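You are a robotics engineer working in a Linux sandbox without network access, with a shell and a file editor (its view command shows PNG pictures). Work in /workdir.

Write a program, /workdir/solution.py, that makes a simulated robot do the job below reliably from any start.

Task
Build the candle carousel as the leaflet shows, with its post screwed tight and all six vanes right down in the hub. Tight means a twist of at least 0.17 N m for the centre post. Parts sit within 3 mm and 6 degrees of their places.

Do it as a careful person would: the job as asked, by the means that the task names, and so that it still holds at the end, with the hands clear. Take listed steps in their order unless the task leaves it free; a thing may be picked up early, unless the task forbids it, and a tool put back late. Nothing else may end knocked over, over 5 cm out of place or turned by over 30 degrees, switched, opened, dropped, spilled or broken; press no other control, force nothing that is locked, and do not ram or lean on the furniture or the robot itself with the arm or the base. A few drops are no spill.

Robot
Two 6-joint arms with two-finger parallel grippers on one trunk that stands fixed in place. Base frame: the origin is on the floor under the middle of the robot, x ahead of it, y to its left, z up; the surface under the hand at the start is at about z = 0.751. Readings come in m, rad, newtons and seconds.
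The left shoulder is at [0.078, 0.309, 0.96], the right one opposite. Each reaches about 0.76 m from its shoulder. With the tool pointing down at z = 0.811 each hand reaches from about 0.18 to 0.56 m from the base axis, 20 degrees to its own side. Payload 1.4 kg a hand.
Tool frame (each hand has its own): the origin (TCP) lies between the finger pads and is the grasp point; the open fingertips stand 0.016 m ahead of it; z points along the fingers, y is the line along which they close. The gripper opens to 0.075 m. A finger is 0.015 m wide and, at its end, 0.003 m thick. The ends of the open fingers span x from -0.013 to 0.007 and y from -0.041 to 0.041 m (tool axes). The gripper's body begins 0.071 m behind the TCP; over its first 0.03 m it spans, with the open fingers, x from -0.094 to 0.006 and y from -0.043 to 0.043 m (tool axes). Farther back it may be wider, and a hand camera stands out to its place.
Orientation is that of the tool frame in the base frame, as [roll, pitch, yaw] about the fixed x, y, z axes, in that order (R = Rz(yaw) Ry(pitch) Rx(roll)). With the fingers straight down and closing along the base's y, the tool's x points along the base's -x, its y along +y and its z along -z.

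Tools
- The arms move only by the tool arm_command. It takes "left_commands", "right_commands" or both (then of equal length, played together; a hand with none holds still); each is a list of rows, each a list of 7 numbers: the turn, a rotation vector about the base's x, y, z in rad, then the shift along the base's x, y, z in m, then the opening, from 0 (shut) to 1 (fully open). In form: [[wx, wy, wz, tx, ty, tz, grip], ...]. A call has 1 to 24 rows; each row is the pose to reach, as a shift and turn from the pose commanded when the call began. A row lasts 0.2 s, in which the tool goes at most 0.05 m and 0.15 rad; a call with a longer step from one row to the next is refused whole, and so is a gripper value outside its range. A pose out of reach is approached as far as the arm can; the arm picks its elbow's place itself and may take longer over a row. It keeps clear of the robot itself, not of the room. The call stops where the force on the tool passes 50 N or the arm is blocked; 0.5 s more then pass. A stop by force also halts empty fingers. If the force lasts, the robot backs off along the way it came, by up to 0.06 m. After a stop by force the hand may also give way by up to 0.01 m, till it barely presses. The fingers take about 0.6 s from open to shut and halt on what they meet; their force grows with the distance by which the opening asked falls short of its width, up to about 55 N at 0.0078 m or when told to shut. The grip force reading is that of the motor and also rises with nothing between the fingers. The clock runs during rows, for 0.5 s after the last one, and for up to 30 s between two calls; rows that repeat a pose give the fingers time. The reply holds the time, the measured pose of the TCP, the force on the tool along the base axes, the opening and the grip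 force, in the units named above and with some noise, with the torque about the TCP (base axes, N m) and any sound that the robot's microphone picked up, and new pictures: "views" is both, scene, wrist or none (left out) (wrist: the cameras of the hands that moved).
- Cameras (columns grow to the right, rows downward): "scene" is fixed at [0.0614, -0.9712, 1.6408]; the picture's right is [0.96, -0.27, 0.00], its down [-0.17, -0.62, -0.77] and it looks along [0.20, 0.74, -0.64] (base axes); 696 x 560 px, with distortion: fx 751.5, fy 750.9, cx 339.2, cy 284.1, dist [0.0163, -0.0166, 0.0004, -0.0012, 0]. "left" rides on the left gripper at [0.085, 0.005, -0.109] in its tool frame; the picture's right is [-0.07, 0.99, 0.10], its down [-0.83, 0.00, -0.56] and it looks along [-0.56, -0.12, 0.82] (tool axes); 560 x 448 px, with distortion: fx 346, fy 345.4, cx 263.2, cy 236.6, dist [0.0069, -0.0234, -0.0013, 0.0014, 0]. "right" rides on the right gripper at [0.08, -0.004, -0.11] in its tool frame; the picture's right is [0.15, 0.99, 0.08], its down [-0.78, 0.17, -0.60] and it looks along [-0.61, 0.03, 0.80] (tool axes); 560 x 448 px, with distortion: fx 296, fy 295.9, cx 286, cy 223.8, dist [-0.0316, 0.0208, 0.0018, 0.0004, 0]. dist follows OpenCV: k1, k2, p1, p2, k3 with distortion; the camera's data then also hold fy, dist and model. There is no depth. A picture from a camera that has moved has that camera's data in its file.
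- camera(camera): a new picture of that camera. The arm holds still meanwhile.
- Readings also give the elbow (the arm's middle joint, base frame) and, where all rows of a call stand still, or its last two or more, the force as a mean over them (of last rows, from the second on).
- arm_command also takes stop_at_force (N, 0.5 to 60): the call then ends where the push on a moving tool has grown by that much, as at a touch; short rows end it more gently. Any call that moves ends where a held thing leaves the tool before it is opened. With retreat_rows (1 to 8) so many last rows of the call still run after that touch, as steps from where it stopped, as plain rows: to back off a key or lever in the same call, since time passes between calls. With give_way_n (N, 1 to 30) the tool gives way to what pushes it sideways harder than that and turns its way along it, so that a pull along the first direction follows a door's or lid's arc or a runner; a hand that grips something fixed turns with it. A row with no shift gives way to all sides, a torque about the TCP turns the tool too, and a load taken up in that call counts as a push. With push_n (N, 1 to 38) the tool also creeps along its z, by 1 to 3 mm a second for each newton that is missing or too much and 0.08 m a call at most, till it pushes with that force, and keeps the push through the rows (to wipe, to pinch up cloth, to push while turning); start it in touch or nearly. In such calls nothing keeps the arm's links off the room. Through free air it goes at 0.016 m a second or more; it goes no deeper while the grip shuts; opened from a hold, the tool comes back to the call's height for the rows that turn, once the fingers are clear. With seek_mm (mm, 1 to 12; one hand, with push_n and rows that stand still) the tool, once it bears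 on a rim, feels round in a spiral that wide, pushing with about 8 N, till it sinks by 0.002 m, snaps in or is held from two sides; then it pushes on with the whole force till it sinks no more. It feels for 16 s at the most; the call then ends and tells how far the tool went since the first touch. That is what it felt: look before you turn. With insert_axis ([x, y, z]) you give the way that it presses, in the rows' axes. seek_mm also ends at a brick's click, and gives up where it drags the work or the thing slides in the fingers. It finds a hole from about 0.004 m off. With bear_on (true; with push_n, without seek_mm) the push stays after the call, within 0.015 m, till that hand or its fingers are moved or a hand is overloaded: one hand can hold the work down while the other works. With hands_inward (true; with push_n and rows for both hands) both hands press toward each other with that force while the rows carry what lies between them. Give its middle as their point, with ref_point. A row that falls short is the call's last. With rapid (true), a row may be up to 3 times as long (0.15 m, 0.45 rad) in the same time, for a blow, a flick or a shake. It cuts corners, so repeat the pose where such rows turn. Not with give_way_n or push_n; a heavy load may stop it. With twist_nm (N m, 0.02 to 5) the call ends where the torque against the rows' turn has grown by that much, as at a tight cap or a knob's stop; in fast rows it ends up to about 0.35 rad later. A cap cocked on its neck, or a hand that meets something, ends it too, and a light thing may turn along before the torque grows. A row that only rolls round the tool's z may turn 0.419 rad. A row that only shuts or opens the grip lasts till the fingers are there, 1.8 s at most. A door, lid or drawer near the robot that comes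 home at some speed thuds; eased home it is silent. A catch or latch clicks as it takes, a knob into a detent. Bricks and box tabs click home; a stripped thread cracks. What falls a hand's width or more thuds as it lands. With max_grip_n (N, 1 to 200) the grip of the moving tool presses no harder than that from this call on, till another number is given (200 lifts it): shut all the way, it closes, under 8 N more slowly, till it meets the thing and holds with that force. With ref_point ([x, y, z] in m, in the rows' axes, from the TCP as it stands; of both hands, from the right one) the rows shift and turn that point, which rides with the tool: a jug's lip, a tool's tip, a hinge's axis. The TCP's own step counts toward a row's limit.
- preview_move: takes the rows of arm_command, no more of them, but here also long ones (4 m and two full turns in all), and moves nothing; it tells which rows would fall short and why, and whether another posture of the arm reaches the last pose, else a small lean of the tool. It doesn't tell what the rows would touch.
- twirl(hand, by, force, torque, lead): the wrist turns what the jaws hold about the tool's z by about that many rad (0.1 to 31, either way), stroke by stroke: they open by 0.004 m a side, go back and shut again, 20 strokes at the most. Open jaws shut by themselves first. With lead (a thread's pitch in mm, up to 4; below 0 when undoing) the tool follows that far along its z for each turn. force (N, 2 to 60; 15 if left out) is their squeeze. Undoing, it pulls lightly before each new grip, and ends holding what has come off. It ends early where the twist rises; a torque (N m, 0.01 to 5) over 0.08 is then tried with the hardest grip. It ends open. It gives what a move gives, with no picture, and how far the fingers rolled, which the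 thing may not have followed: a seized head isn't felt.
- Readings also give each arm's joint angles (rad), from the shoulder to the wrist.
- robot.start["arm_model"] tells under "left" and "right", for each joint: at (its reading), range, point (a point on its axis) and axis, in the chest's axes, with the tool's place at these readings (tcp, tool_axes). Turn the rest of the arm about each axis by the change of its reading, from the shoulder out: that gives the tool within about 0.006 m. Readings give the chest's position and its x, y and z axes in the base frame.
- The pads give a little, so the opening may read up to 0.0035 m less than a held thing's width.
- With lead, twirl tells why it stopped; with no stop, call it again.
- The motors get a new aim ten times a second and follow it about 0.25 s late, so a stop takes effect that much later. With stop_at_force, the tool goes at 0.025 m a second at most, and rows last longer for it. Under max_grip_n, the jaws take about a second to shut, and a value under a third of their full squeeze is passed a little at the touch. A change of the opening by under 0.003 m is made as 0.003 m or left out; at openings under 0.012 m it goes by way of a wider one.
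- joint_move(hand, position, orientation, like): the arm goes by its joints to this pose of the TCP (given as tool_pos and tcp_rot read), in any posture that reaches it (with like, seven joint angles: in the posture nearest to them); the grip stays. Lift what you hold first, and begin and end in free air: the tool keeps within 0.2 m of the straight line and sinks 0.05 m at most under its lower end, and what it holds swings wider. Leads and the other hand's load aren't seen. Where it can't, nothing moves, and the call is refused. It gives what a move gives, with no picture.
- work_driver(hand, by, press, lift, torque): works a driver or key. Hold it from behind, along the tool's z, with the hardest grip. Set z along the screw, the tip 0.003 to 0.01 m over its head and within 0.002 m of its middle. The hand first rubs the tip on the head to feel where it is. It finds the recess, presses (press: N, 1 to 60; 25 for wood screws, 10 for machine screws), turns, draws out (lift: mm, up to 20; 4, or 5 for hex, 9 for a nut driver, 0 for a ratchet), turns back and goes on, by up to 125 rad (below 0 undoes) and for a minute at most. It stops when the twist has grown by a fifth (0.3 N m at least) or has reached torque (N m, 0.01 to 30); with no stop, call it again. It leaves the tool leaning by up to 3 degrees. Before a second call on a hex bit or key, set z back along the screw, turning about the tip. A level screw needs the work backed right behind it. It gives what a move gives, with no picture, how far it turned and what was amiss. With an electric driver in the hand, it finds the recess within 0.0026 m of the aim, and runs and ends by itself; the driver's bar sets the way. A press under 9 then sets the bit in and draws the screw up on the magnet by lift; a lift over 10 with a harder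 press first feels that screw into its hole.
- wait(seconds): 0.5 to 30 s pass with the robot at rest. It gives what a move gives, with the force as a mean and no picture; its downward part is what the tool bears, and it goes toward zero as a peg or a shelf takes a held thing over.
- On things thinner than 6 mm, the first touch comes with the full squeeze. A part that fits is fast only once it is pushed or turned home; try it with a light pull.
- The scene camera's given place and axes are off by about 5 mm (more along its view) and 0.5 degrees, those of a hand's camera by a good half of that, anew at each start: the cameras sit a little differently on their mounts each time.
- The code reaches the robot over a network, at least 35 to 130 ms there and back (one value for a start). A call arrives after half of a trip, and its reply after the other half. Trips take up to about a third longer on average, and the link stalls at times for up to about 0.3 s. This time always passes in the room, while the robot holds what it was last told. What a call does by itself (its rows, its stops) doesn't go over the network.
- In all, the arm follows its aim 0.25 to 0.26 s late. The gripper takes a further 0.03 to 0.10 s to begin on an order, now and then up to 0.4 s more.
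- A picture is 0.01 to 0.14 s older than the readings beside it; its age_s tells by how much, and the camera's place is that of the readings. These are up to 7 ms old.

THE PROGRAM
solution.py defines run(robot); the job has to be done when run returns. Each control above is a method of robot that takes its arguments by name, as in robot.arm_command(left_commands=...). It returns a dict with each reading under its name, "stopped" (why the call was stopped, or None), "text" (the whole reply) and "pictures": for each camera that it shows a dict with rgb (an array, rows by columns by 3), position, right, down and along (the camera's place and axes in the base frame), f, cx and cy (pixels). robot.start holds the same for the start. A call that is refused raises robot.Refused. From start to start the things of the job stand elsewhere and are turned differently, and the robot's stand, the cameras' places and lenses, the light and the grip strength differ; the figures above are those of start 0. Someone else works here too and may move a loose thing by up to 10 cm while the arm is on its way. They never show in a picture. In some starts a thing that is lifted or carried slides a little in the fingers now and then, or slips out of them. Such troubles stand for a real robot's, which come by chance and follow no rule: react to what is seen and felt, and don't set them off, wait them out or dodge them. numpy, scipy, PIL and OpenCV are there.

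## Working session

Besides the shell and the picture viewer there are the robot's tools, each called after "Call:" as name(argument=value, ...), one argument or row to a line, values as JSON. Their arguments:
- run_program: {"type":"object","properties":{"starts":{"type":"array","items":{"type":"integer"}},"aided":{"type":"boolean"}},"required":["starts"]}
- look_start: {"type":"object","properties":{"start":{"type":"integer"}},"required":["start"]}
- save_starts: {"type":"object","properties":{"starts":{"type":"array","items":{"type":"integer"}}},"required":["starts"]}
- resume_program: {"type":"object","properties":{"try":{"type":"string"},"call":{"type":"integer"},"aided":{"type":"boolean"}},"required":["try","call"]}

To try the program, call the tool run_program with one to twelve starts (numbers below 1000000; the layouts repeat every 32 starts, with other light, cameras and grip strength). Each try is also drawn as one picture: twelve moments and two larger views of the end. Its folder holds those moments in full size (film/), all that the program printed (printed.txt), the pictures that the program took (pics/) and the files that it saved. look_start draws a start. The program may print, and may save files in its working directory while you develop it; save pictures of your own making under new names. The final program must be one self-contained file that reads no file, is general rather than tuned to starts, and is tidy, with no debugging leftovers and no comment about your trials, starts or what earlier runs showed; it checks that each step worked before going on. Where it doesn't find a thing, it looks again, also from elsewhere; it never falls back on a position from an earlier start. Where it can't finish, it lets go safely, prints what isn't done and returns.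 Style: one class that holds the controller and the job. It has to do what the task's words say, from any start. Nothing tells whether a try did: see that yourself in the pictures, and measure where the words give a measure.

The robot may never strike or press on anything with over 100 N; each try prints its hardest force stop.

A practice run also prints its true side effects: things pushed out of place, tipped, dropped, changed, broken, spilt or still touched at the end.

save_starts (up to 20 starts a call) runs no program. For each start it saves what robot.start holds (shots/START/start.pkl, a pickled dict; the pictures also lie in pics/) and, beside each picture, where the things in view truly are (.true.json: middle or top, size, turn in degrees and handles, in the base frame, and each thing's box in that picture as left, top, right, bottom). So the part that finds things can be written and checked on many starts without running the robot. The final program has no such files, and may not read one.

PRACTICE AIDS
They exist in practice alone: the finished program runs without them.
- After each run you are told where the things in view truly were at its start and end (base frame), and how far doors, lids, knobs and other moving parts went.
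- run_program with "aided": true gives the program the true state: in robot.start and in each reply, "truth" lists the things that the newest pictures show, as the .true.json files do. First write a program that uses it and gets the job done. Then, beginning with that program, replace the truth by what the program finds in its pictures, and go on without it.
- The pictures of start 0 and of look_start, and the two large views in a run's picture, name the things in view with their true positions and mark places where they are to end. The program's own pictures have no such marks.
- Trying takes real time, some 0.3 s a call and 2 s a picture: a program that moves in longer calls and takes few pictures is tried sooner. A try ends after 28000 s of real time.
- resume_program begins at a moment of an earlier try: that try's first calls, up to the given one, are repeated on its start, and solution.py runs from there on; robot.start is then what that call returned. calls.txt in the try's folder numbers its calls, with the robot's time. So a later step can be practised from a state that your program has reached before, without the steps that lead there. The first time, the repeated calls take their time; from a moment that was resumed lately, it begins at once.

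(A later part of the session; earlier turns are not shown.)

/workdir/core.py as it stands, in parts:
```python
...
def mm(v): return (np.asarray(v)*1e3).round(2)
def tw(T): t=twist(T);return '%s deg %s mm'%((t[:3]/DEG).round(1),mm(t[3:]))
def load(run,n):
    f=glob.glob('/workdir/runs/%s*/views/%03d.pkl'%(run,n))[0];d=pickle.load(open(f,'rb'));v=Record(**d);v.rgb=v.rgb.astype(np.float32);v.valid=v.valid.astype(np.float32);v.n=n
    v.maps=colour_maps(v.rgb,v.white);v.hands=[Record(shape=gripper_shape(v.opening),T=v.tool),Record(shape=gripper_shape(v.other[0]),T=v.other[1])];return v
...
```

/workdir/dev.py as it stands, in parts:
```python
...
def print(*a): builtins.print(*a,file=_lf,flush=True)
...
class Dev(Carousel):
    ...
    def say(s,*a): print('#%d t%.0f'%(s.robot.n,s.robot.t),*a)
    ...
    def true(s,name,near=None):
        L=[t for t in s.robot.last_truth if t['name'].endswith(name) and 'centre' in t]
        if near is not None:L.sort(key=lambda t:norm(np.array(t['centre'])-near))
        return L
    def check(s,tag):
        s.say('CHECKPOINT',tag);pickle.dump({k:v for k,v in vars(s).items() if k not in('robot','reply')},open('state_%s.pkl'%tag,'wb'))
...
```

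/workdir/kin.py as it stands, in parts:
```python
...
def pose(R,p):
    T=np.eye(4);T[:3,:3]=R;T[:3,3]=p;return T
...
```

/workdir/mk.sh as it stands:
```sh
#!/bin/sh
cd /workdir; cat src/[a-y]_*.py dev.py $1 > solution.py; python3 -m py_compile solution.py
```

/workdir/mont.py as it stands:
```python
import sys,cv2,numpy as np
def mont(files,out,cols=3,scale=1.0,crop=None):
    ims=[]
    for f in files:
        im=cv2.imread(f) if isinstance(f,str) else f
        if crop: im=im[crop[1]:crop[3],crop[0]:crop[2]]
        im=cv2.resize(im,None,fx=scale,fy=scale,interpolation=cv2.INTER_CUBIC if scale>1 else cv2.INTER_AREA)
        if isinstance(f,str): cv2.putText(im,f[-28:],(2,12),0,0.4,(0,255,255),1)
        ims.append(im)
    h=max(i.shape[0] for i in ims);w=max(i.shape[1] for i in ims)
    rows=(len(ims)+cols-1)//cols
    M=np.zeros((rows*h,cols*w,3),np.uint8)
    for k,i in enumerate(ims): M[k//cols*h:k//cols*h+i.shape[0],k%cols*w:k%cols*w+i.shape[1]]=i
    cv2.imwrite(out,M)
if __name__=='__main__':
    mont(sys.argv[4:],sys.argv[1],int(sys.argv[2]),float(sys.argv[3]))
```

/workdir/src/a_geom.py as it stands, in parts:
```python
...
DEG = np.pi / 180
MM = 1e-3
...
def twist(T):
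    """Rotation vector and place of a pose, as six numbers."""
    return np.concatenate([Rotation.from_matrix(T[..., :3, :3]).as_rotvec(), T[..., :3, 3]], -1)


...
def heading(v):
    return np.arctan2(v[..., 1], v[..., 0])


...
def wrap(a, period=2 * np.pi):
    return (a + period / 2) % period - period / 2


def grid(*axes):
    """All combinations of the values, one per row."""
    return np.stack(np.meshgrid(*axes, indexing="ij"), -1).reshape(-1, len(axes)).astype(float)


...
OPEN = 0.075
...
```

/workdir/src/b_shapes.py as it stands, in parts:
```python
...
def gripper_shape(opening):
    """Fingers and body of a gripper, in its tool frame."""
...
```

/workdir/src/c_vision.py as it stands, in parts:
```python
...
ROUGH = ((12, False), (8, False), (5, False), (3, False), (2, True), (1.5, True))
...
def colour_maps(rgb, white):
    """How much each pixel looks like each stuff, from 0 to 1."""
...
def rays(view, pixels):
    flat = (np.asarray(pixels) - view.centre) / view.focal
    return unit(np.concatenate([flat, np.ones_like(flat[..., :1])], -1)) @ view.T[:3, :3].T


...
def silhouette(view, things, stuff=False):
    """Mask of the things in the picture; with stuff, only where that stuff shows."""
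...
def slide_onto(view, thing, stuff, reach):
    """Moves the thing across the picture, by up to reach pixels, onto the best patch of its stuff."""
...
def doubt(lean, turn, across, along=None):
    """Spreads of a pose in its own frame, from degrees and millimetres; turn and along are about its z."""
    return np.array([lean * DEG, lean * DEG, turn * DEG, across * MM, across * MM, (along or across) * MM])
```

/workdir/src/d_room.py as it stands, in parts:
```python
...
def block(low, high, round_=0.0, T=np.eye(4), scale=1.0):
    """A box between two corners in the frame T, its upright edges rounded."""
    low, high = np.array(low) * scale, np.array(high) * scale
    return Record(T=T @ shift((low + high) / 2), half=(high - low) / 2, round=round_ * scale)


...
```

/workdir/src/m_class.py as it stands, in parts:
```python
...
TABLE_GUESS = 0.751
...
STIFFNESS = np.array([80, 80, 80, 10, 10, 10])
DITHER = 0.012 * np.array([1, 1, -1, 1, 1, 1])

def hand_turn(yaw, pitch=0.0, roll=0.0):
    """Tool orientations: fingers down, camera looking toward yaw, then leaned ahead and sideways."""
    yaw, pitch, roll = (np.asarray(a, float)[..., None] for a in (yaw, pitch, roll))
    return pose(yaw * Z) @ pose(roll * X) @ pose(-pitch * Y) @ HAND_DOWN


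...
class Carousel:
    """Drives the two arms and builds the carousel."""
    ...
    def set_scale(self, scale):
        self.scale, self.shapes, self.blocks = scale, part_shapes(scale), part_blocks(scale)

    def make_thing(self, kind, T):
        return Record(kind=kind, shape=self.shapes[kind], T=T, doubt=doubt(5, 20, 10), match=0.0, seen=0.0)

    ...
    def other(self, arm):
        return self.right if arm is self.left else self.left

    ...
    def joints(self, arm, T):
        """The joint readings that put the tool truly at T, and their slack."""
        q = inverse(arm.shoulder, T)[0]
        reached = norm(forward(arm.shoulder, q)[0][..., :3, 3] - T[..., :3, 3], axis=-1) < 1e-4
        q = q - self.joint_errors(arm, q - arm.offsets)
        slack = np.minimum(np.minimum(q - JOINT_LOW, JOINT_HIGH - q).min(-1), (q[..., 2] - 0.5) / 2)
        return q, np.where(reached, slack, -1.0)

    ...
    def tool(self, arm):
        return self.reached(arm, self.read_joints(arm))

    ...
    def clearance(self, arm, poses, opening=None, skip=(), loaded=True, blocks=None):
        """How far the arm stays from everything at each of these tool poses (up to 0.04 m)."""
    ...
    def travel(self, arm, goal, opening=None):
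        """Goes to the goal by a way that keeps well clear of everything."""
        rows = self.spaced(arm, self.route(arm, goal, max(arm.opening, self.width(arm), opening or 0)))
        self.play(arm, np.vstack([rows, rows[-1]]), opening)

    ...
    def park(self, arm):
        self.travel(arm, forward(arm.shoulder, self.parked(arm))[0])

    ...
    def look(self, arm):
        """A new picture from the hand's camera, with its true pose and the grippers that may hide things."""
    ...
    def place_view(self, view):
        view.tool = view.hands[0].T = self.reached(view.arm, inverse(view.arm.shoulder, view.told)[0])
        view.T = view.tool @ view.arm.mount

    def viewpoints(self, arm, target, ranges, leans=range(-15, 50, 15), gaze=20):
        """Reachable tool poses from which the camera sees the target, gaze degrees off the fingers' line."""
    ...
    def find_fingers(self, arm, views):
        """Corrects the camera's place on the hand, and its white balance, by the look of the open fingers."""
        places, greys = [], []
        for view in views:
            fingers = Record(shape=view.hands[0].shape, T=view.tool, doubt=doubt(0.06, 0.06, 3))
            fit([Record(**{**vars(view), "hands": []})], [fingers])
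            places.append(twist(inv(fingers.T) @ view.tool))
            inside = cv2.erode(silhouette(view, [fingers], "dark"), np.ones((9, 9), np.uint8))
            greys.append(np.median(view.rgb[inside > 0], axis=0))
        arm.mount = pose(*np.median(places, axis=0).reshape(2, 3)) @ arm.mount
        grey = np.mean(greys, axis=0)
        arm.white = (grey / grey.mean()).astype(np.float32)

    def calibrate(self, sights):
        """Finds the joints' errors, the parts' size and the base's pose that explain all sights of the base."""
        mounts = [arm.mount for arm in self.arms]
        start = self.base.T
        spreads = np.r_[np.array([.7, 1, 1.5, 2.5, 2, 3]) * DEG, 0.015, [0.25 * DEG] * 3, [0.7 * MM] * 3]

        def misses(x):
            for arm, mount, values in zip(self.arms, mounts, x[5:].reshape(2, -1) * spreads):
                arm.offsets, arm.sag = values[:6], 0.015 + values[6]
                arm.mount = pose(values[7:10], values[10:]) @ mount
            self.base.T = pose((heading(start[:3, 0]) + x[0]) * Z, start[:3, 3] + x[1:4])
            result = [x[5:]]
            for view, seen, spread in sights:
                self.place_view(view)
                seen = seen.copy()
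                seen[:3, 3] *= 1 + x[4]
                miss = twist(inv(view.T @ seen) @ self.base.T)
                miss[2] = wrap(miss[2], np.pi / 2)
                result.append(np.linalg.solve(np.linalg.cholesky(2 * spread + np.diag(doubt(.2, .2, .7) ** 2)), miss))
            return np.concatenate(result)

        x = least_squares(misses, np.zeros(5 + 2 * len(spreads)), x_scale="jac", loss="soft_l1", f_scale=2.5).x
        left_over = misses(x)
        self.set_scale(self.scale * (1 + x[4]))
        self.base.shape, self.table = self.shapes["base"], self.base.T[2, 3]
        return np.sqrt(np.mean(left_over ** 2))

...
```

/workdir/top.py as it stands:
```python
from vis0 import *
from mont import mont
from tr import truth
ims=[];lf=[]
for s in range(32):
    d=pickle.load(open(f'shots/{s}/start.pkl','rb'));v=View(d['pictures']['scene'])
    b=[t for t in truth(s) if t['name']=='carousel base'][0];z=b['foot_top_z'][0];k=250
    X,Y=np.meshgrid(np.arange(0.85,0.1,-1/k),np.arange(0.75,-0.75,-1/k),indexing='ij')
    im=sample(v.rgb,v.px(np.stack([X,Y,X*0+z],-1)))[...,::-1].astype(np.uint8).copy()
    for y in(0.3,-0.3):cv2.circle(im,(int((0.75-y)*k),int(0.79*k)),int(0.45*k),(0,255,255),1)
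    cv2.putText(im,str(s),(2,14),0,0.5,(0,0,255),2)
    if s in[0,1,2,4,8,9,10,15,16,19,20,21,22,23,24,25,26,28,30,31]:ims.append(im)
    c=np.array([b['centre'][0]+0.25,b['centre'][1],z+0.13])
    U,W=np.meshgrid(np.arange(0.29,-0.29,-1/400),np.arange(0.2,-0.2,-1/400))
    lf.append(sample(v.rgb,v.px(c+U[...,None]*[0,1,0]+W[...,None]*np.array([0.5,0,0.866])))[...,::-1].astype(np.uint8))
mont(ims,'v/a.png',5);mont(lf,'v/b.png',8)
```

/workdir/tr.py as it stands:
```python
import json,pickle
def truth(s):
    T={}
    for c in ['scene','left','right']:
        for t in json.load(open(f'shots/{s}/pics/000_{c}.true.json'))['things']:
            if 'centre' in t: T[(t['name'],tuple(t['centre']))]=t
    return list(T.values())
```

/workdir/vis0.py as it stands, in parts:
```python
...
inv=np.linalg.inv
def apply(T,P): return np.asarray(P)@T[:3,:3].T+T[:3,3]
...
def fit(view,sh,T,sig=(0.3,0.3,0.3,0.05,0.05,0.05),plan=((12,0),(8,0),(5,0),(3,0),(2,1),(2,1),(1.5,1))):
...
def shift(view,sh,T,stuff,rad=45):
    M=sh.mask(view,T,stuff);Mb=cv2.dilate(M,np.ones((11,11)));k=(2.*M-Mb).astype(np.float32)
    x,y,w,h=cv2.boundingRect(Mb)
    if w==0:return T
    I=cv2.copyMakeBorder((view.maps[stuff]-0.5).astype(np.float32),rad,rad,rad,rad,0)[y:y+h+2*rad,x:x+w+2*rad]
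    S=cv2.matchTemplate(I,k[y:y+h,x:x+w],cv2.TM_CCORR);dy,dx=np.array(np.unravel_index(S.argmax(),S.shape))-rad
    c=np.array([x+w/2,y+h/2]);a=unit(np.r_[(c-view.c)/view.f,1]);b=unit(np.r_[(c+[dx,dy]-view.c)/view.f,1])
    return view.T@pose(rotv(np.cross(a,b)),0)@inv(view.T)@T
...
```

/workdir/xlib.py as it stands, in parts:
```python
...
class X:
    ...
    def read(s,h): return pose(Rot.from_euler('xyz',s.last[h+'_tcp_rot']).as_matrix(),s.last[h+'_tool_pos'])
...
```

View /workdir/start0/pics/000_scene.png

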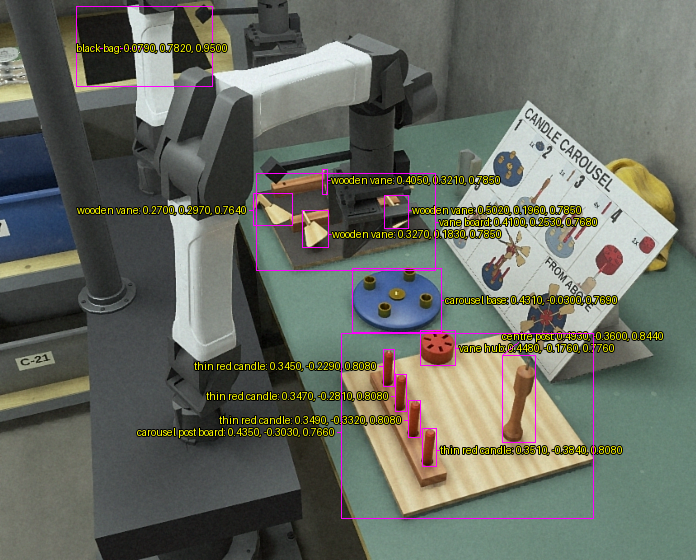

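```bash
cd /workdir && ls runs && grep -E "push|v3|v2|v4|down" runs/020_start0/out.txt | head -19 | cut -c1-190; for r in 015 016; do echo == $r; grep -E "relyaw" runs/${r}_start0/out.txt | cut -c1-200 | sed -n '1,12p'; done
```

```text
003_start0
005_start0
005_start17
005_start29
006_start0
007_start0
008_start0
009_start0
010_start0
011_start0
012_start0
013_start0
014_start0
015_start0
016_start0
017_start0
018_start0
019_start0
020_start0
#28 t517 down p [367.3  32.7 976.7] err [-0.9 -1.8  5.6] [-0.7 -0.7 -0.2] F [-1.4, 0.7, 2.0] M [0.0, -0.01, -0.01] w 3.1 54.6
#30 t517 v2 [ 1.3 -1.7 -1. ] deg [15.7 -0.2 52.5] mm lean [1.9 1. ] [0.9  0.93 0.91]
#31 t521 push2 p [366.2  32.4 975.9] err [0.9 0.1 1.3] [ 0.1 -0.2 -0.2] F [-0.1, 0.2, 2.1] M [-0.01, -0.04, -0.02] w 3.1 54.9
#33 t521 v3 [ 0.1  0.2 -2.5] deg [16.7  0.4 52.4] mm lean [-0.2  0.1] [0.92 0.94 0.92]
#34 t525 push4 p [365.7  32.  975.2] err [ 0.1 -0.5  1.3] [-0.  -0.3 -0.1] F [-0.1, -0.3, 3.7] M [-0.01, -0.06, -0.02] w 3.1 55.0
#36 t525 v3 [-0.2  0.3  0. ] deg [16.6  0.3 52.2] mm lean [-0.3 -0.2] [0.91 0.94 0.92]
#37 t529 push7 p [365.4  32.4 974.2] err [0.5 0.  0.8] [ 0.  -0.4 -0.3] F [-0.6, -0.1, 7.1] M [0.0, -0.09, -0.01] w 3.1 54.3
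#39 t529 v3 [-0.1  0.5 -0.5] deg [16.9  0.3 51.9] mm lean [-0.6 -0.1] [0.9  0.94 0.92]
#40 t532 push10 p [365.   32.7 972.2] err [-0.3 -0.  -0.6] [ 0.  -0.1 -0.2] F [-1.2, 0.2, 7.9] M [-0.01, -0.12, -0.05] w 3.1 54.4
#42 t532 v3 [-0.2  0.2 -0.3] deg [17.1  0.3 50.4] mm lean [-0.2 -0.1] [0.91 0.95 0.92]
#43 t536 push14 p [363.8  32.6 969.3] err [-1.  -0.3 -1.1] [ 0.3  0.  -0.4] F [-1.4, 0.2, 13.6] M [-0.02, -0.13, -0.01] w 3.1 55.3
#45 t536 v3 [-0.4 -0.2 16.3] deg [16.2  5.2 48.5] mm lean [ 0.1 -0.4] [0.91 0.66 0.92]
#46 t540 push18 p [365.   41.5 966.7] err [-1.2 -0.3 -1. ] [ 0.3  0.1 -0.2] F [-0.6, -0.7, 17.1] M [-0.06, -0.2, 0.02] w 3.1 54.4
#48 t540 v3 [-1.7 -0.4 -1. ] deg [16.8  1.2 47. ] mm lean [-0.3 -1.7] [0.93 0.87 0.91]
#49 t544 push22 p [364.9  42.3 960.6] err [-0.4 -0.4 -4.5] [ 0.7  0.3 -0.3] F [-0.9, -0.2, 19.1] M [-0.14, -0.26, 0.0] w 3.1 55.2
#51 t544 v3 [-0.6 -0.1 -0. ] deg [17.1  0.4 41.8] mm lean [-0.2 -0.6] [0.89 0.91 0.92]
#57 t552 v4 [-0.1  0.4 -0.3] deg [17.4  0.2 41.6] mm lean [-0.4  0.1] [0.85 0.95 0.92]
#89 t633 down p [390.4  59.4 973. ] err [-1.4 -0.4  0.2] [-0.   0.2 -0.1] F [1.6, 0.1, 0.6] M [0.01, -0.03, 0.05] w 3.1 55.4
#91 t633 v2 [ 0.1  0.  -0.1] deg [16.6  1.3 46.4] mm lean [0.1 0. ] [0.82 0.01 0.03]
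== 015
#10 t316 pushed post [0.368, -0.011, 0.856] 0.774 base 151.0 relyaw 70.0 slip 318.4 W [ -0.8    1.17   0.21   4.56   2.69 -12.47] Mz -0.07
#12 t318 35 post [0.369, -0.01, 0.856] 0.774 base 151.0 relyaw 61.0 slip 318.7 W [  0.06  -0.05  -0.31  -0.48   0.02 -14.23] Mz 0.22
#14 t320 25 post [0.369, -0.011, 0.856] 0.774 base 146.0 relyaw 57.0 slip 318.1 W [ -0.71   0.58  -0.31   1.82   2.99 -13.17] Mz 0.28
#16 t322 15 post [0.369, -0.01, 0.856] 0.774 base 136.0 relyaw 57.0 slip 318.2 W [  0.21  -0.42  -0.42  -2.08  -0.5  -14.53] Mz 0.26
#18 t324 5 post [0.369, -0.009, 0.856] 0.774 base 126.0 relyaw 57.0 slip 318.2 W [  0.03  -0.19  -0.38  -1.31  -0.   -14.01] Mz 0.21
#20 t326 -5 post [0.368, -0.009, 0.856] 0.774 base 116.0 relyaw 57.0 slip 318.4 W [ -0.63   0.41  -0.46   0.89   2.54 -13.11] Mz 0.28
#22 t327 -15 post [0.368, -0.01, 0.856] 0.774 base 106.0 relyaw 57.0 slip 318.1 W [ -1.32   1.17  -0.53   3.69   5.3  -12.12] Mz 0.23
#24 t329 -25 post [0.367, -0.009, 0.856] 0.774 base 96.0 relyaw 57.0 slip 318.0 W [ -1.44   1.34  -0.6    4.34   5.82 -11.95] Mz 0.21
#26 t331 -35 post [0.368, -0.008, 0.856] 0.774 base 86.0 relyaw 57.0 slip 317.9 W [ -0.89   0.82  -0.53   2.47   3.55 -12.69] Mz 0.23
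#28 t333 -45 post [0.369, -0.007, 0.856] 0.774 base 76.0 relyaw 57.0 slip 317.7 W [ -0.38   0.26  -0.41   0.28   1.39 -13.3 ] Mz 0.23
#31 t337 open post [0.369, -0.007, 0.856] 0.774 base 75.0 relyaw 58.0 slip 317.7 W [-0.06  0.24 -0.01  0.86  0.22  0.04] Mz -0.01
#40 t356 pushed post [0.369, -0.007, 0.856] 0.774 base 75.0 relyaw 58.0 slip 45.9 W [ -1.19   1.55   0.41   6.25   4.23 -12.53] Mz 0.03
== 016
#16 t340 held post [0.368, -0.011, 0.856] 0.774 base 150.0 relyaw 71.0 slip 318.0 M [0.03, 0.06, -0.04] [0.05, 0.0, -0.01] roll -0.022
#18 t342 40 post [0.368, -0.011, 0.856] 0.774 base 150.0 relyaw 67.0 slip 318.1 M [-0.04, 0.0, 0.11] [-0.06, 0.05, -0.09] roll 0.196
#20 t344 35 post [0.368, -0.011, 0.856] 0.774 base 150.0 relyaw 62.0 slip 317.8 M [-0.11, 0.17, 0.15] [0.08, -0.06, -0.2] roll 0.151
#22 t347 30 post [0.368, -0.011, 0.856] 0.774 base 150.0 relyaw 57.0 slip 318.3 M [-0.09, 0.12, 0.17] [0.02, 0.02, -0.18] roll 0.225
#24 t349 25 post [0.366, -0.011, 0.856] 0.774 base 148.0 relyaw 57.0 slip 317.9 M [0.03, 0.06, 0.71] [0.01, 0.16, -0.57] roll 0.681
#26 t351 20 post [0.362, -0.011, 0.856] 0.774 base 144.0 relyaw 57.0 slip 317.5 M [0.07, -0.06, 0.71] [0.17, 0.07, -0.54] roll 0.742
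#28 t353 15 post [0.359, -0.01, 0.856] 0.774 base 140.0 relyaw 57.0 slip 317.1 M [-0.1, -0.21, 0.73] [0.2, 0.14, -0.51] roll 0.807
#30 t356 10 post [0.356, -0.008, 0.856] 0.774 base 136.0 relyaw 57.0 slip 316.2 M [-0.04, -0.27, 0.65] [0.11, 0.26, -0.49] roll 0.747
#32 t358 5 post [0.354, -0.006, 0.856] 0.774 base 131.0 relyaw 57.0 slip 316.8 M [-0.1, -0.38, 0.67] [0.18, 0.3, -0.41] roll 0.779
#34 t360 0 post [0.353, -0.005, 0.856] 0.774 base 128.0 relyaw 58.0 slip 315.5 M [-0.03, -0.32, 0.95] [0.21, 0.31, -0.68] roll 1.024
#36 t362 -5 post [0.35, -0.003, 0.856] 0.774 base 125.0 relyaw 57.0 slip 315.6 M [0.02, -0.35, 1.11] [0.34, 0.37, -0.77] roll 1.14
#38 t365 -10 post [0.347, -0.002, 0.856] 0.774 base 120.0 relyaw 57.0 slip 315.5 M [-0.14, -0.48, 1.0] [0.2, 0.52, -0.66] roll 1.075
```

```bash
cd /workdir && python3 -c "
from tr import *
for t in truth(4):
    if t['name'] in('wooden vane','vane board','carousel leaflet','carousel post board'):print(t)
import json
print([k for k in json.load(open('shots/4/pics/000_scene.true.json'))])
print(sorted({t['name'] for s in range(32) for t in truth(s) if 0.1<t['centre'][0]<0.9 and abs(t['centre'][1])<0.9}))
" | cut -c1-420
```

```text
{'name': 'wooden vane', 'centre': [0.313, 0.484, 0.754], 'size': [0.096, 0.041, 0.04], 'yaw': -16.0, 'tilt': 31, 'foot_top_z': [0.72, 0.788]}
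{'name': 'wooden vane', 'centre': [0.424, 0.505, 0.775], 'size': [0.096, 0.041, 0.04], 'yaw': -82.0, 'tilt': 2, 'foot_top_z': [0.753, 0.796]}
{'name': 'wooden vane', 'centre': [0.51, 0.517, 0.775], 'size': [0.096, 0.041, 0.04], 'yaw': -82.0, 'tilt': 2, 'foot_top_z': [0.753, 0.796]}
{'name': 'wooden vane', 'centre': [0.299, 0.319, 0.759], 'size': [0.096, 0.041, 0.04], 'yaw': 139.0, 'tilt': 90, 'foot_top_z': [0.734, 0.783]}
{'name': 'wooden vane', 'centre': [0.46, 0.345, 0.759], 'size': [0.096, 0.041, 0.04], 'yaw': -98.0, 'tilt': 37, 'foot_top_z': [0.718, 0.799]}
{'name': 'wooden vane', 'centre': [0.561, 0.388, 0.76], 'size': [0.096, 0.041, 0.04], 'yaw': -105.0, 'tilt': 33, 'foot_top_z': [0.721, 0.799]}
{'name': 'vane board', 'centre': [0.434, 0.437, 0.758], 'size': [0.268, 0.289, 0.034], 'yaw': -82.0, 'tilt': 0, 'foot_top_z': [0.741, 0.775]}
{'name': 'carousel post board', 'centre': [0.488, -0.14, 0.756], 'size': [0.268, 0.289, 0.03], 'yaw': -89.0, 'tilt': 0, 'foot_top_z': [0.741, 0.771], 'box': [300, 170, 521, 318]}
{'name': 'carousel leaflet', 'centre': [0.725, 0.186, 0.874], 'size': [0.42, 0.193, 0.265], 'yaw': -84.0, 'tilt': 0, 'foot_top_z': [0.741, 1.007], 'box': [426, 326, 572, 455]}
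['time_s', 'things']
['black bag', 'carousel base', 'carousel leaflet', 'carousel post board', 'centre post', 'mould half', 'thin red candle', 'vane board', 'vane hub', 'wick pin', 'wooden vane']
```

```bash
cd /workdir && mkdir -p old && mv e?.py f?.py x?.py xlib.py vis0.py top.py kin.py cal.pkl old/ && cp -r src old/src2 && python3 - <<'E'
import re
m=open('src/m_class.py').read()
i=m.index('    def calibrate(self')
m=m[:i]
m=m.replace('''        arm.white = (grey / grey.mean()).astype(np.float32)
''','''        arm.white = (grey / grey.mean()).astype(np.float32)
        for view in views:
            view.maps = colour_maps(view.rgb, arm.white)
            self.place_view(view)
''')
open('src/m_class.py','w').write(m)
open('src/n_survey.py','w').write('''    # ------------------------------------------------------------ getting to know the table

    def tour(self, arm):
        """Pictures of this arm's half of the table, from high above it."""
        views, outward = [], np.sign(arm.shoulder[1])
        for swing, reach, lean, turn in TOUR:
            swing, turn = outward * swing * DEG, outward * turn * DEG
            place = apply(pose(swing * Z, arm.shoulder), reach * X)
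            self.travel(arm, shift([*place[:2], TABLE_GUESS + 0.25]) @ hand_turn(swing + turn, lean * DEG), OPEN)
            views.append(self.look(arm))
        return views

    def sight_base(self, arm, count=7):
        """Looks at the base from postures as different as can be; returns the views and the base's pose in each."""
        poses = self.viewpoints(arm, self.base.T[:3, 3], [0.32, 0.36, 0.4])
        poses = poses[self.clearance(arm, poses, OPEN) > 0.02]
        q = self.joints(arm, poses)[0] * [3, 1.5, 1, 1.5, 2, 0.7]
        chosen = [int(np.argmin(norm(q - q.mean(0), axis=1)))]
        while len(chosen) < count:
            chosen.append(int(np.argmax(norm(q[:, None] - q[chosen], axis=2).min(1))))
        sights = []
        for k in sorted(chosen, key=lambda k: q[k, 5]):
            self.travel(arm, poses[k], OPEN)
            view = self.look(arm)
            base = self.make_thing("base", self.base.T)
            base.doubt = doubt(6, 6, 30)
            slide_onto(view, base, "blue", 60)
            fit([view], [base], passes=ROUGH[:1] + ROUGH)
            sights.append(Record(view=view, seen=inv(view.T) @ base.T, spread=base.spread, match=base.match))
        return sights

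    def calibrate(self, sights):
        """Finds the joints' errors, the parts' size and the base's pose that explain all sights of the base."""
        mounts = [arm.mount for arm in self.arms]
        start = self.base.T
        spreads = np.r_[np.array([.3, 1, 1.5, 2.5, 2, 3]) * DEG, 0.015, [0.25 * DEG] * 3, [0.7 * MM] * 3]

        def misses(x):
            for arm, mount, values in zip(self.arms, mounts, x[5:].reshape(2, -1) * spreads):
                arm.offsets, arm.sag = values[:6], 0.015 + values[6]
                arm.mount = pose(values[7:10], values[10:]) @ mount
            self.base.T = pose((heading(start[:3, 0]) + x[0]) * Z, start[:3, 3] + x[1:4])
            result = [x[5:]]
            for sight in sights:
                self.place_view(sight.view)
                miss = twist(inv(sight.view.T @ shift(x[4] * sight.seen[:3, 3]) @ sight.seen) @ self.base.T)
                miss[2] = wrap(miss[2], np.pi / 2)
                miss = np.linalg.solve(np.linalg.cholesky(2 * sight.spread + np.diag(doubt(.2, .2, .7) ** 2)), miss)
                result.append(miss / (1 + miss @ miss / 20) ** 0.35)
            return np.concatenate(result)

        x = least_squares(misses, np.zeros(5 + 2 * len(spreads)), x_scale="jac").x
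        left_over = misses(x)
        self.set_scale(self.scale * (1 + x[4]))
        self.base.shape, self.table = self.shapes["base"], self.base.T[2, 3]
        return np.sqrt(np.mean(left_over ** 2))

''')
m=open('src/m_class.py').read()
m=m.replace('''DITHER = 0.012''','''TOUR = ((48, 0.3, 8, 0), (0, 0.29, 0, 0), (-45, 0.31, 8, 0), (-33, 0.42, 25, 10), (0, 0.39, 22, 0), (32, 0.42, 25, -10))
DITHER = 0.012''')
open('src/m_class.py','w').write(m)
open('src/e_search.py','w').write('''# ---------------------------------------------------------------- searching the table

CELL = 0.004
CORNER, CELLS = np.array([0.12, -0.85, 0]), (205, 425)


def from_above(view, image, z):
    """The picture as it would lie on the level z, as a map of the work area."""
    K = np.array([[view.focal[0], 0, view.centre[0]], [0, view.focal[1], view.centre[1]], [0, 0, 1]])
    to_pixels = K @ inv(view.T)[:3] @ [[0, CELL, CORNER[0]], [CELL, 0, CORNER[1]], [0, 0, z], [0, 0, 1]]
    return cv2.warpPerspective(image, to_pixels, CELLS[::-1], flags=cv2.INTER_LINEAR | cv2.WARP_INVERSE_MAP)


def usable(view):
    """The pixels that look down at the table past the hands."""
    height, width = view.valid.shape
    down = rays(view, grid(range(height), range(width))[:, ::-1])[:, 2].reshape(height, width) < -0.15
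    hands = cv2.dilate(silhouette(view, view.hands), np.ones((13, 13), np.uint8))
    return (view.valid * down * (1 - hands)).astype(np.float32)


def evidence(views, stuff, levels):
    """How much the views agree, from -1 to 1, that each cell of these levels is of this stuff."""
    images = [np.dstack([2 * view.maps[stuff] - 1, view.valid]) * usable(view)[..., None] for view in views]
    sums = np.stack([sum(from_above(view, image, z) for view, image in zip(views, images)) for z in levels], 2)
    return sums[..., 0] / (sums[..., 1] + 0.2)


''')
E
cat > x1.py <<'E'
def run(robot):
    s=Dev(robot);R,L=s.right,s.left
    b=s.true('carousel base')[0]
    s.fixtures=[block((0.2,-1,0),(1,1,TABLE_GUESS+0.18)),block((0.62,-1,0),(1,1,TABLE_GUESS+0.28))]
    s.base=s.make_thing('base',pose(b['yaw']*DEG*Z,b['centre'][:2]+[0.751]));s.things=[s.base]
    sights=[];tours=[]
    s.park(L)
    for a in (R,L):
        V=s.tour(a);s.find_fingers(a,V);tours+=V;sights+=s.sight_base(a);s.park(a)
    print(np.round([x.match for x in sights],2))
    s.check('raw')
    t=time.time();s.say('cal',len(sights),s.calibrate([x for x in sights if x.match>.5]),time.time()-t,s.scale,tw(s.base.T),b)
    for a in s.arms:print(a.offsets/DEG,a.sag,tw(a.mount@inv(a.told_mount)))
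    s.check('cal')
E
./mk.sh x1.py; cat > t1.py <<'E'
from core import *
from tr import truth
class R: pass
for st in range(32):
    r=R();r.start=pickle.load(open(f'shots/{st}/start.pkl','rb'));s=Carousel(r)
    s.fixtures=[block((0.2,-1,0),(1,1,TABLE_GUESS+0.18)),block((0.62,-1,0),(1,1,TABLE_GUESS+0.28))]
    b=[t for t in truth(st) if t['name']=='carousel base']
    out=[]
    for a in s.arms:
        o=np.sign(a.shoulder[1]);P=np.array([shift([*apply(pose(o*sw*DEG*Z,a.shoulder),re*X)[:2],1.001])@hand_turn(o*(sw+tu)*DEG,le*DEG) for sw,re,le,tu in TOUR])
        if st==0:print(s.joints(a,P)[1],s.clearance(a,P,blocks=s.fixtures))
        out+=[mm(s.tool(a)[:3,3]).round(),s.clearance(a,s.tool(a)[None])]
        if b:
            V=s.viewpoints(a,np.array(b[0]['centre'][:2]+[.751]),[.32,.36,.4]);out.append(int((s.clearance(a,V,blocks=s.fixtures)>.02).sum()))
    if st%3==0 or not b:print(st,*out)
E
python3 t1.py
```

```text
Traceback (most recent call last):
  File "/workdir/t1.py", line 1, in <module>
    from core import *
  File "/workdir/core.py", line 2, in <module>
    for _f in sorted(glob.glob('/workdir/src/[a-y]_*.py')): exec(compile(open(_f).read(),_f,'exec'))
                                                                 ~~~~~~~^^^^^^^^^^^^^^^^^^^^^^^^^^^
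  File "/workdir/src/n_survey.py", line 3
    def tour(self, arm):
IndentationError: unexpected indent
```

```bash
cd /workdir && python3 - <<'E'
c=open('core.py').read()
c=c.replace("for _f in sorted(glob.glob('/workdir/src/[a-y]_*.py')): exec(compile(open(_f).read(),_f,'exec'))","open('/tmp/all.py','w').write(''.join(open(_f).read() for _f in sorted(glob.glob('/workdir/src/[a-y]_*.py'))));exec(compile(''.join(open(_f).read() for _f in sorted(glob.glob('/workdir/src/[a-y]_*.py'))),'/tmp/all.py','exec'))")
open('core.py','w').write(c)
E
python3 t1.py
```

```text
[0.249 0.105 0.242 0.427 0.471 0.427] [0.04 0.04 0.04 0.04 0.04 0.04]
[0.249 0.105 0.242 0.427 0.471 0.427] [0.04 0.04 0.04 0.04 0.04 0.04]
0 [ 281.  439. 1000.] [0.04] 52 [ 296. -153. 1020.] [0.04] 58
3 [302. 253. 982.] [0.035] 64 [269. -42. 983.] [0.036] 12
6 [310. 124. 974.] [0.027] 57 [ 246. -482.  973.] [0.026] 64
9 [320.  98. 974.] [0.027] 35 [ 318. -234.  974.] [0.027] 61
12 [318. 101. 967.] [0.02] 65 [ 318. -233.  966.] [0.019] 72
15 [280. 434. 971.] [0.024] 49 [ 240. -487.  999.] [0.04] 56
18 [227. 498. 979.] [0.031] 57 [ 289. -421.  978.] [0.031] 45
21 [297. 401. 966.] [0.019] 56 [ 352. -325.  968.] [0.021] 62
24 [235. 492. 990.] [0.04] 59 [267. -56. 968.] [0.021] 48
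27 [ 224.  498. 1017.] [0.04] 65 [ 290. -418.  976.] [0.028] 13
30 [215. 506. 978.] [0.031] 56 [ 296. -410.  980.] [0.032] 7
```

```bash
cd /workdir && sed -i 's/poses = self.viewpoints(arm, self.base.T\[:3, 3\], \[0.32, 0.36, 0.4\])/poses = self.viewpoints(arm, self.base.T[:3, 3], [0.32, 0.36, 0.41, 0.46], gaze=18)/' src/n_survey.py && ./mk.sh x1.py
```

```text
(no output)
```

Call:
run_program(
  starts=[3,4,8,30],
  aided=true,
)

```text
start 3: the program ran to its end; ended at 87 s after 55 calls; force stops 0; side effects: none; picture: runs/021_start3/film.png
truly, at the start (base frame, m): carousel base middle [0.442, 0.136, 0.776], turned -176.0 degrees; thin red candle middle [0.359, -0.102, 0.816], turned 43.0 degrees; thin red candle middle [0.363, -0.153, 0.816], turned 149.0 degrees; thin red candle middle [0.367, -0.205, 0.816], turned 84.0 degrees; thin red candle middle [0.371, -0.256, 0.816], turned -95.0 degrees; vane hub middle [0.475, -0.064, 0.784], turned -30.0 degrees; wooden vane middle [0.286, 0.458, 0.792], turned -88.0 degrees; wooden vane middle [0.374, 0.461, 0.792], turned -88.0 degrees; wooden vane middle [0.461, 0.465, 0.792], turned -88.0 degrees; wooden vane middle [0.292, 0.326, 0.792], turned -88.0 degrees; wooden vane middle [0.379, 0.329, 0.792], turned -88.0 degrees; wooden vane middle [0.467, 0.333, 0.792], turned -88.0 degrees; centre post middle [0.512, -0.202, 0.852], turned 46.0 degrees; vane board middle [0.377, 0.393, 0.776], turned -88.0 degrees; carousel post board middle [0.452, -0.172, 0.774], turned -85.0 degrees; wick pin middle [0.614, 0.376, 0.819], turned -85.0 degrees
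truly, at the end (base frame, m): carousel base middle [0.442, 0.136, 0.776], turned -176.0 degrees; thin red candle middle [0.359, -0.102, 0.816], turned 43.0 degrees; thin red candle middle [0.363, -0.153, 0.816], turned 149.0 degrees; thin red candle middle [0.367, -0.205, 0.816], turned 84.0 degrees; thin red candle middle [0.371, -0.256, 0.816], turned -95.0 degrees; vane hub middle [0.475, -0.064, 0.784], turned -30.0 degrees; wooden vane middle [0.286, 0.458, 0.792], turned -88.0 degrees; wooden vane middle [0.374, 0.461, 0.792], turned -88.0 degrees; wooden vane middle [0.461, 0.465, 0.792], turned -88.0 degrees; wooden vane middle [0.292, 0.326, 0.792], turned -88.0 degrees; wooden vane middle [0.379, 0.329, 0.792], turned -88.0 degrees; wooden vane middle [0.467, 0.333, 0.792], turned -88.0 degrees; centre post middle [0.512, -0.202, 0.852], turned 46.0 degrees; vane board middle [0.377, 0.393, 0.776], turned -88.0 degrees; mould half middle [0.532, -0.453, 0.809], turned 92.0 degrees; carousel post board middle [0.452, -0.172, 0.774], turned -85.0 degrees

start 4: the program ran to its end; ended at 84 s after 56 calls; force stops 0; side effects: none; picture: runs/021_start4/film.png
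truly, at the start (base frame, m): carousel base middle [0.441, 0.127, 0.759], turned -36.0 degrees; thin red candle middle [0.399, -0.064, 0.798], turned 121.0 degrees; thin red candle middle [0.4, -0.115, 0.798], turned 119.0 degrees; thin red candle middle [0.401, -0.167, 0.798], turned -18.0 degrees; thin red candle middle [0.402, -0.218, 0.798], turned 158.0 degrees; vane hub middle [0.509, -0.053, 0.766], turned 14.0 degrees; wooden vane middle [0.313, 0.484, 0.754], turned -16.0 degrees; wooden vane middle [0.424, 0.505, 0.775], turned -82.0 degrees; wooden vane middle [0.51, 0.517, 0.775], turned -82.0 degrees; wooden vane middle [0.299, 0.319, 0.759], turned 139.0 degrees; wooden vane middle [0.46, 0.345, 0.759], turned -98.0 degrees; wooden vane middle [0.561, 0.388, 0.76], turned -105.0 degrees; centre post middle [0.573, -0.178, 0.834], turned 128.0 degrees; vane board middle [0.434, 0.437, 0.758], turned -82.0 degrees; carousel post board middle [0.488, -0.14, 0.756], turned -89.0 degrees; carousel leaflet middle [0.725, 0.186, 0.874], turned -84.0 degrees
truly, at the end (base frame, m): carousel base middle [0.441, 0.127, 0.759], turned -36.0 degrees; thin red candle middle [0.399, -0.064, 0.798], turned 121.0 degrees; thin red candle middle [0.4, -0.115, 0.798], turned 119.0 degrees; thin red candle middle [0.401, -0.167, 0.798], turned -18.0 degrees; thin red candle middle [0.402, -0.218, 0.798], turned 158.0 degrees; vane hub middle [0.509, -0.053, 0.766], turned 14.0 degrees; wooden vane middle [0.313, 0.484, 0.754], turned -16.0 degrees; wooden vane middle [0.424, 0.505, 0.775], turned -82.0 degrees; wooden vane middle [0.51, 0.517, 0.775], turned -82.0 degrees; wooden vane middle [0.299, 0.319, 0.759], turned 139.0 degrees; wooden vane middle [0.46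, 0.345, 0.759], turned -98.0 degrees; wooden vane middle [0.561, 0.388, 0.76], turned -105.0 degrees; centre post middle [0.573, -0.178, 0.834], turned 128.0 degrees; vane board middle [0.434, 0.437, 0.758], turned -82.0 degrees; carousel post board middle [0.488, -0.14, 0.756], turned -89.0 degrees

start 8: the program ran to its end; ended at 80 s after 55 calls; force stops 0; side effects: none; picture: runs/021_start8/film.png
truly, at the start (base frame, m): carousel base middle [0.54, 0.143, 0.764], turned 39.0 degrees; thin red candle middle [0.483, -0.094, 0.803], turned -152.0 degrees; thin red candle middle [0.493, -0.143, 0.803], turned -52.0 degrees; thin red candle middle [0.503, -0.193, 0.803], turned 65.0 degrees; thin red candle middle [0.513, -0.243, 0.803], turned 18.0 degrees; vane hub middle [0.613, -0.098, 0.771], turned 145.0 degrees; wooden vane middle [0.449, 0.488, 0.779], turned -92.0 degrees; wooden vane middle [0.535, 0.485, 0.779], turned -92.0 degrees; wooden vane middle [0.724, 0.485, 0.758], turned -100.0 degrees; wooden vane middle [0.418, 0.351, 0.759], turned -40.0 degrees; wooden vane middle [0.53, 0.355, 0.779], turned -92.0 degrees; wooden vane middle [0.617, 0.352, 0.779], turned -92.0 degrees; centre post middle [0.656, -0.195, 0.838], turned -166.0 degrees; wick pin middle [0.37, 0.672, 0.807], turned -180.0 degrees; vane board middle [0.532, 0.418, 0.763], turned -92.0 degrees; mould half middle [0.669, -0.386, 0.8], turned 71.0 degrees
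truly, at the end (base frame, m): carousel base middle [0.54, 0.143, 0.764], turned 39.0 degrees; thin red candle middle [0.483, -0.094, 0.803], turned -152.0 degrees; thin red candle middle [0.493, -0.143, 0.803], turned -52.0 degrees; thin red candle middle [0.503, -0.193, 0.803], turned 65.0 degrees; thin red candle middle [0.513, -0.243, 0.803], turned 18.0 degrees; vane hub middle [0.613, -0.098, 0.771], turned 145.0 degrees; wooden vane middle [0.449, 0.488, 0.779], turned -92.0 degrees; wooden vane middle [0.535, 0.485, 0.779], turned -92.0 degrees; wooden vane middle [0.724, 0.485, 0.758], turned -100.0 degrees; wooden vane middle [0.418, 0.351, 0.759], turned -40.0 degrees; wooden vane middle [0.53, 0.355, 0.779], turned -92.0 degrees; wooden vane middle [0.617, 0.352, 0.779], turned -92.0 degrees; centre post middle [0.656, -0.195, 0.838], turned -166.0 degrees; vane board middle [0.532, 0.418, 0.763], turned -92.0 degrees; mould half middle [0.669, -0.386, 0.8], turned 71.0 degrees

start 30: the program ran to its end; ended at 83 s after 55 calls; force stops 0; side effects: none; picture: runs/021_start30/film.png
truly, at the start (base frame, m): carousel base middle [0.515, 0.125, 0.776], turned 111.0 degrees; thin red candle middle [0.444, -0.079, 0.816], turned -26.0 degrees; thin red candle middle [0.442, -0.13, 0.816], turned -159.0 degrees; thin red candle middle [0.44, -0.181, 0.816], turned -170.0 degrees; thin red candle middle [0.438, -0.233, 0.816], turned -163.0 degrees; vane hub middle [0.552, -0.08, 0.783], turned -132.0 degrees; wooden vane middle [0.471, 0.497, 0.792], turned -99.0 degrees; wooden vane middle [0.557, 0.483, 0.792], turned -99.0 degrees; wooden vane middle [0.68, 0.482, 0.777], turned -113.0 degrees; wooden vane middle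 [0.45, 0.368, 0.792], turned -99.0 degrees; wooden vane middle [0.535, 0.353, 0.792], turned -99.0 degrees; wooden vane middle [0.621, 0.339, 0.792], turned -99.0 degrees; centre post middle [0.607, -0.193, 0.851], turned -161.0 degrees; mould half middle [0.538, -0.447, 0.808], turned -8.0 degrees; carousel post board middle [0.528, -0.159, 0.774], turned -92.0 degrees; vane board middle [0.546, 0.416, 0.776], turned -99.0 degrees
truly, at the end (base frame, m): carousel base middle [0.515, 0.125, 0.776], turned 111.0 degrees; thin red candle middle [0.444, -0.079, 0.816], turned -26.0 degrees; thin red candle middle [0.442, -0.13, 0.816], turned -159.0 degrees; thin red candle middle [0.44, -0.181, 0.816], turned -170.0 degrees; thin red candle middle [0.438, -0.233, 0.816], turned -163.0 degrees; vane hub middle [0.552, -0.08, 0.783], turned -132.0 degrees; wooden vane middle [0.471, 0.497, 0.792], turned -99.0 degrees; wooden vane middle [0.557, 0.483, 0.792], turned -99.0 degrees; wooden vane middle [0.68, 0.482, 0.777], turned -113.0 degrees; wooden vane middle [0.45, 0.368, 0.792], turned -99.0 degrees; wooden vane middle [0.535, 0.353, 0.792], turned -99.0 degrees; wooden vane middle [0.621, 0.339, 0.792], turned -99.0 degrees; centre post middle [0.607, -0.193, 0.851], turned -161.0 degrees; mould half middle [0.538, -0.447, 0.808], turned -8.0 degrees; vane board middle [0.546, 0.416, 0.776], turned -99.0 degrees; carousel post board middle [0.528, -0.159, 0.774], turned -92.0 degrees
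```

```bash
cd /workdir; for d in runs/021*; do echo $d; cut -c1-260 $d/out.txt | grep -v CHECK; done
```

```text
runs/021_start3
[0.6  0.56 0.75 0.6  0.63 0.67 0.96 0.7  0.62 0.76 0.7  0.63 0.74 0.62]
#55 t87 cal 14 1.2195489148757748 1.977947473526001 0.0011021671327925756 [  -0.    -0.  -174.9] deg [433.9 136.4 754.5] mm {'name': 'carousel base', 'centre': [0.442, 0.136, 0.776], 'size': [0.157, 0.157, 0.035], 'yaw': -176.0, 'tilt': 0, 'foot_top_z': [0.759
[ 0.514  0.09   0.85   1.639  0.014 -1.893] 0.008973287011976168 [ 0.2  0.1 -0. ] deg [ 2.5 -0.5  2.6] mm
[ 0.083  0.377  0.057  0.822 -0.252 -1.338] 0.025129149310596642 [-0.2 -0.  -0. ] deg [ 3.5  1.4 -2.1] mm
runs/021_start30
[0.8  0.79 0.73 0.83 0.79 0.82 0.8  0.83 0.82 0.82 0.85 0.85 0.83 0.83]
#55 t83 cal 14 1.0819231816105566 1.7065460681915283 0.0011031207583479385 [  0.    0.  109.1] deg [522.3 115.2 758.2] mm {'name': 'carousel base', 'centre': [0.515, 0.125, 0.776], 'size': [0.156, 0.156, 0.035], 'yaw': 111.0, 'tilt': 0, 'foot_top_z': [0.759, 0
[-1.325 -0.721  0.324 -3.221  0.25   1.601] 0.008044513489652717 [-0.1 -0.1  0. ] deg [ 0.6  1.4 -0.3] mm
[-1.761  1.484 -0.81   2.226 -0.246 -1.652] -0.006280117888275739 [-0.2 -0.3 -0. ] deg [-1.8  0.4  3.8] mm
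runs/021_start4
  #46 arm_command left hand out of reach, approached as far as the arm can: row 22 (row 22: the arm would meet the robot's body; short by 0.007 m and 0.035 rad)
[0.67 0.78 0.76 0.77 0.74 0.84 0.84 0.81 0.81 0.88 0.84 0.73 0.8  0.8 ]
#56 t84 cal 14 1.000030457306904 1.7485411167144775 0.0011118119789172121 [  0.    0.  -36.6] deg [441.9 123.7 737.4] mm {'name': 'carousel base', 'centre': [0.441, 0.127, 0.759], 'size': [0.157, 0.157, 0.035], 'yaw': -36.0, 'tilt': 0, 'foot_top_z': [0.741, 0.
[-0.74  -0.915  0.999 -1.755  0.426  2.231] 0.017370973649719037 [ 0.1 -0.3  0. ] deg [-1.2 -4.   0.7] mm
[-0.958  0.423  0.494  1.098 -0.297 -1.095] 0.009923437800098567 [-0.1 -0.2  0. ] deg [-2.5 -0.2  6. ] mm
runs/021_start8
[0.75 0.69 0.7  0.68 0.7  0.72 0.68 0.7  0.77 0.78 0.72 0.59 0.71 0.75]
#55 t80 cal 14 1.025068366765957 2.0788254737854004 0.001080783683711775 [ 0.   0.  38.1] deg [535.4 136.5 743.3] mm {'name': 'carousel base', 'centre': [0.54, 0.143, 0.764], 'size': [0.154, 0.154, 0.035], 'yaw': 39.0, 'tilt': 0, 'foot_top_z': [0.747, 0.781]}
[-0.102 -0.578  1.23  -1.251 -1.426 -1.409] 0.011677082901470426 [-0.2 -0.1  0. ] deg [ 1.4  0.7 -3.5] mm
[-0.884  0.487  0.336  1.787  0.261 -1.91 ] 0.008933905324631397 [ 0.1 -0.2 -0. ] deg [-0.8  1.2  3.5] mm
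```

```bash
cd /workdir && cat >> core.py <<'E'
class _U(pickle.Unpickler):
    pass
def state(run,tag='cal'):
    """controller + all views re-placed with the calibration"""
    D=glob.glob('/workdir/runs/%s'%run)[0];s=Carousel.__new__(Carousel);vars(s).update(pickle.load(open(D+'/state_%s.pkl'%tag,'rb')));s.set_scale(s.scale);V=[];TR={}
    for f in sorted(glob.glob(D+'/views/*.pkl')):
        v=load(D.split('/')[-1]+'/../'+D.split('/')[-1],int(f[-7:-4])) if 0 else loadf(f);v.arm=getattr(s,v.side);v.white=v.arm.white;v.maps=colour_maps(v.rgb,v.white);s.place_view(v);V.append(v)
        for t in v.truth or []:
            if 'centre' in t:TR[(t['name'],tuple(t['centre']))]=t
    return s,V,list(TR.values())
def loadf(f):
    v=Record(**pickle.load(open(f,'rb')));v.rgb=v.rgb.astype(np.float32);v.valid=v.valid.astype(np.float32);v.n=int(f.split('/')[-1][:-4])
    v.hands=[Record(shape=gripper_shape(v.opening),T=v.tool),Record(shape=gripper_shape(v.other[0]),T=v.other[1])];return v
def bgr(v): return v.rgb[...,::-1].astype(np.uint8).copy()
E
cat > t2.py <<'E'
from core import *
s,V,TR=state('021_start8')
mont([bgr(v) for v in V[:6]+V[13:19]+V[6:9]+V[19:24]],'v/a.png',5,0.55)
E
python3 t2.py; tail -3 runs/021_start4/calls.txt | cut -c1-300
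```

```text
54 79.1 s arm_command
55 79.2 s camera
56 83.7 s arm_command
```

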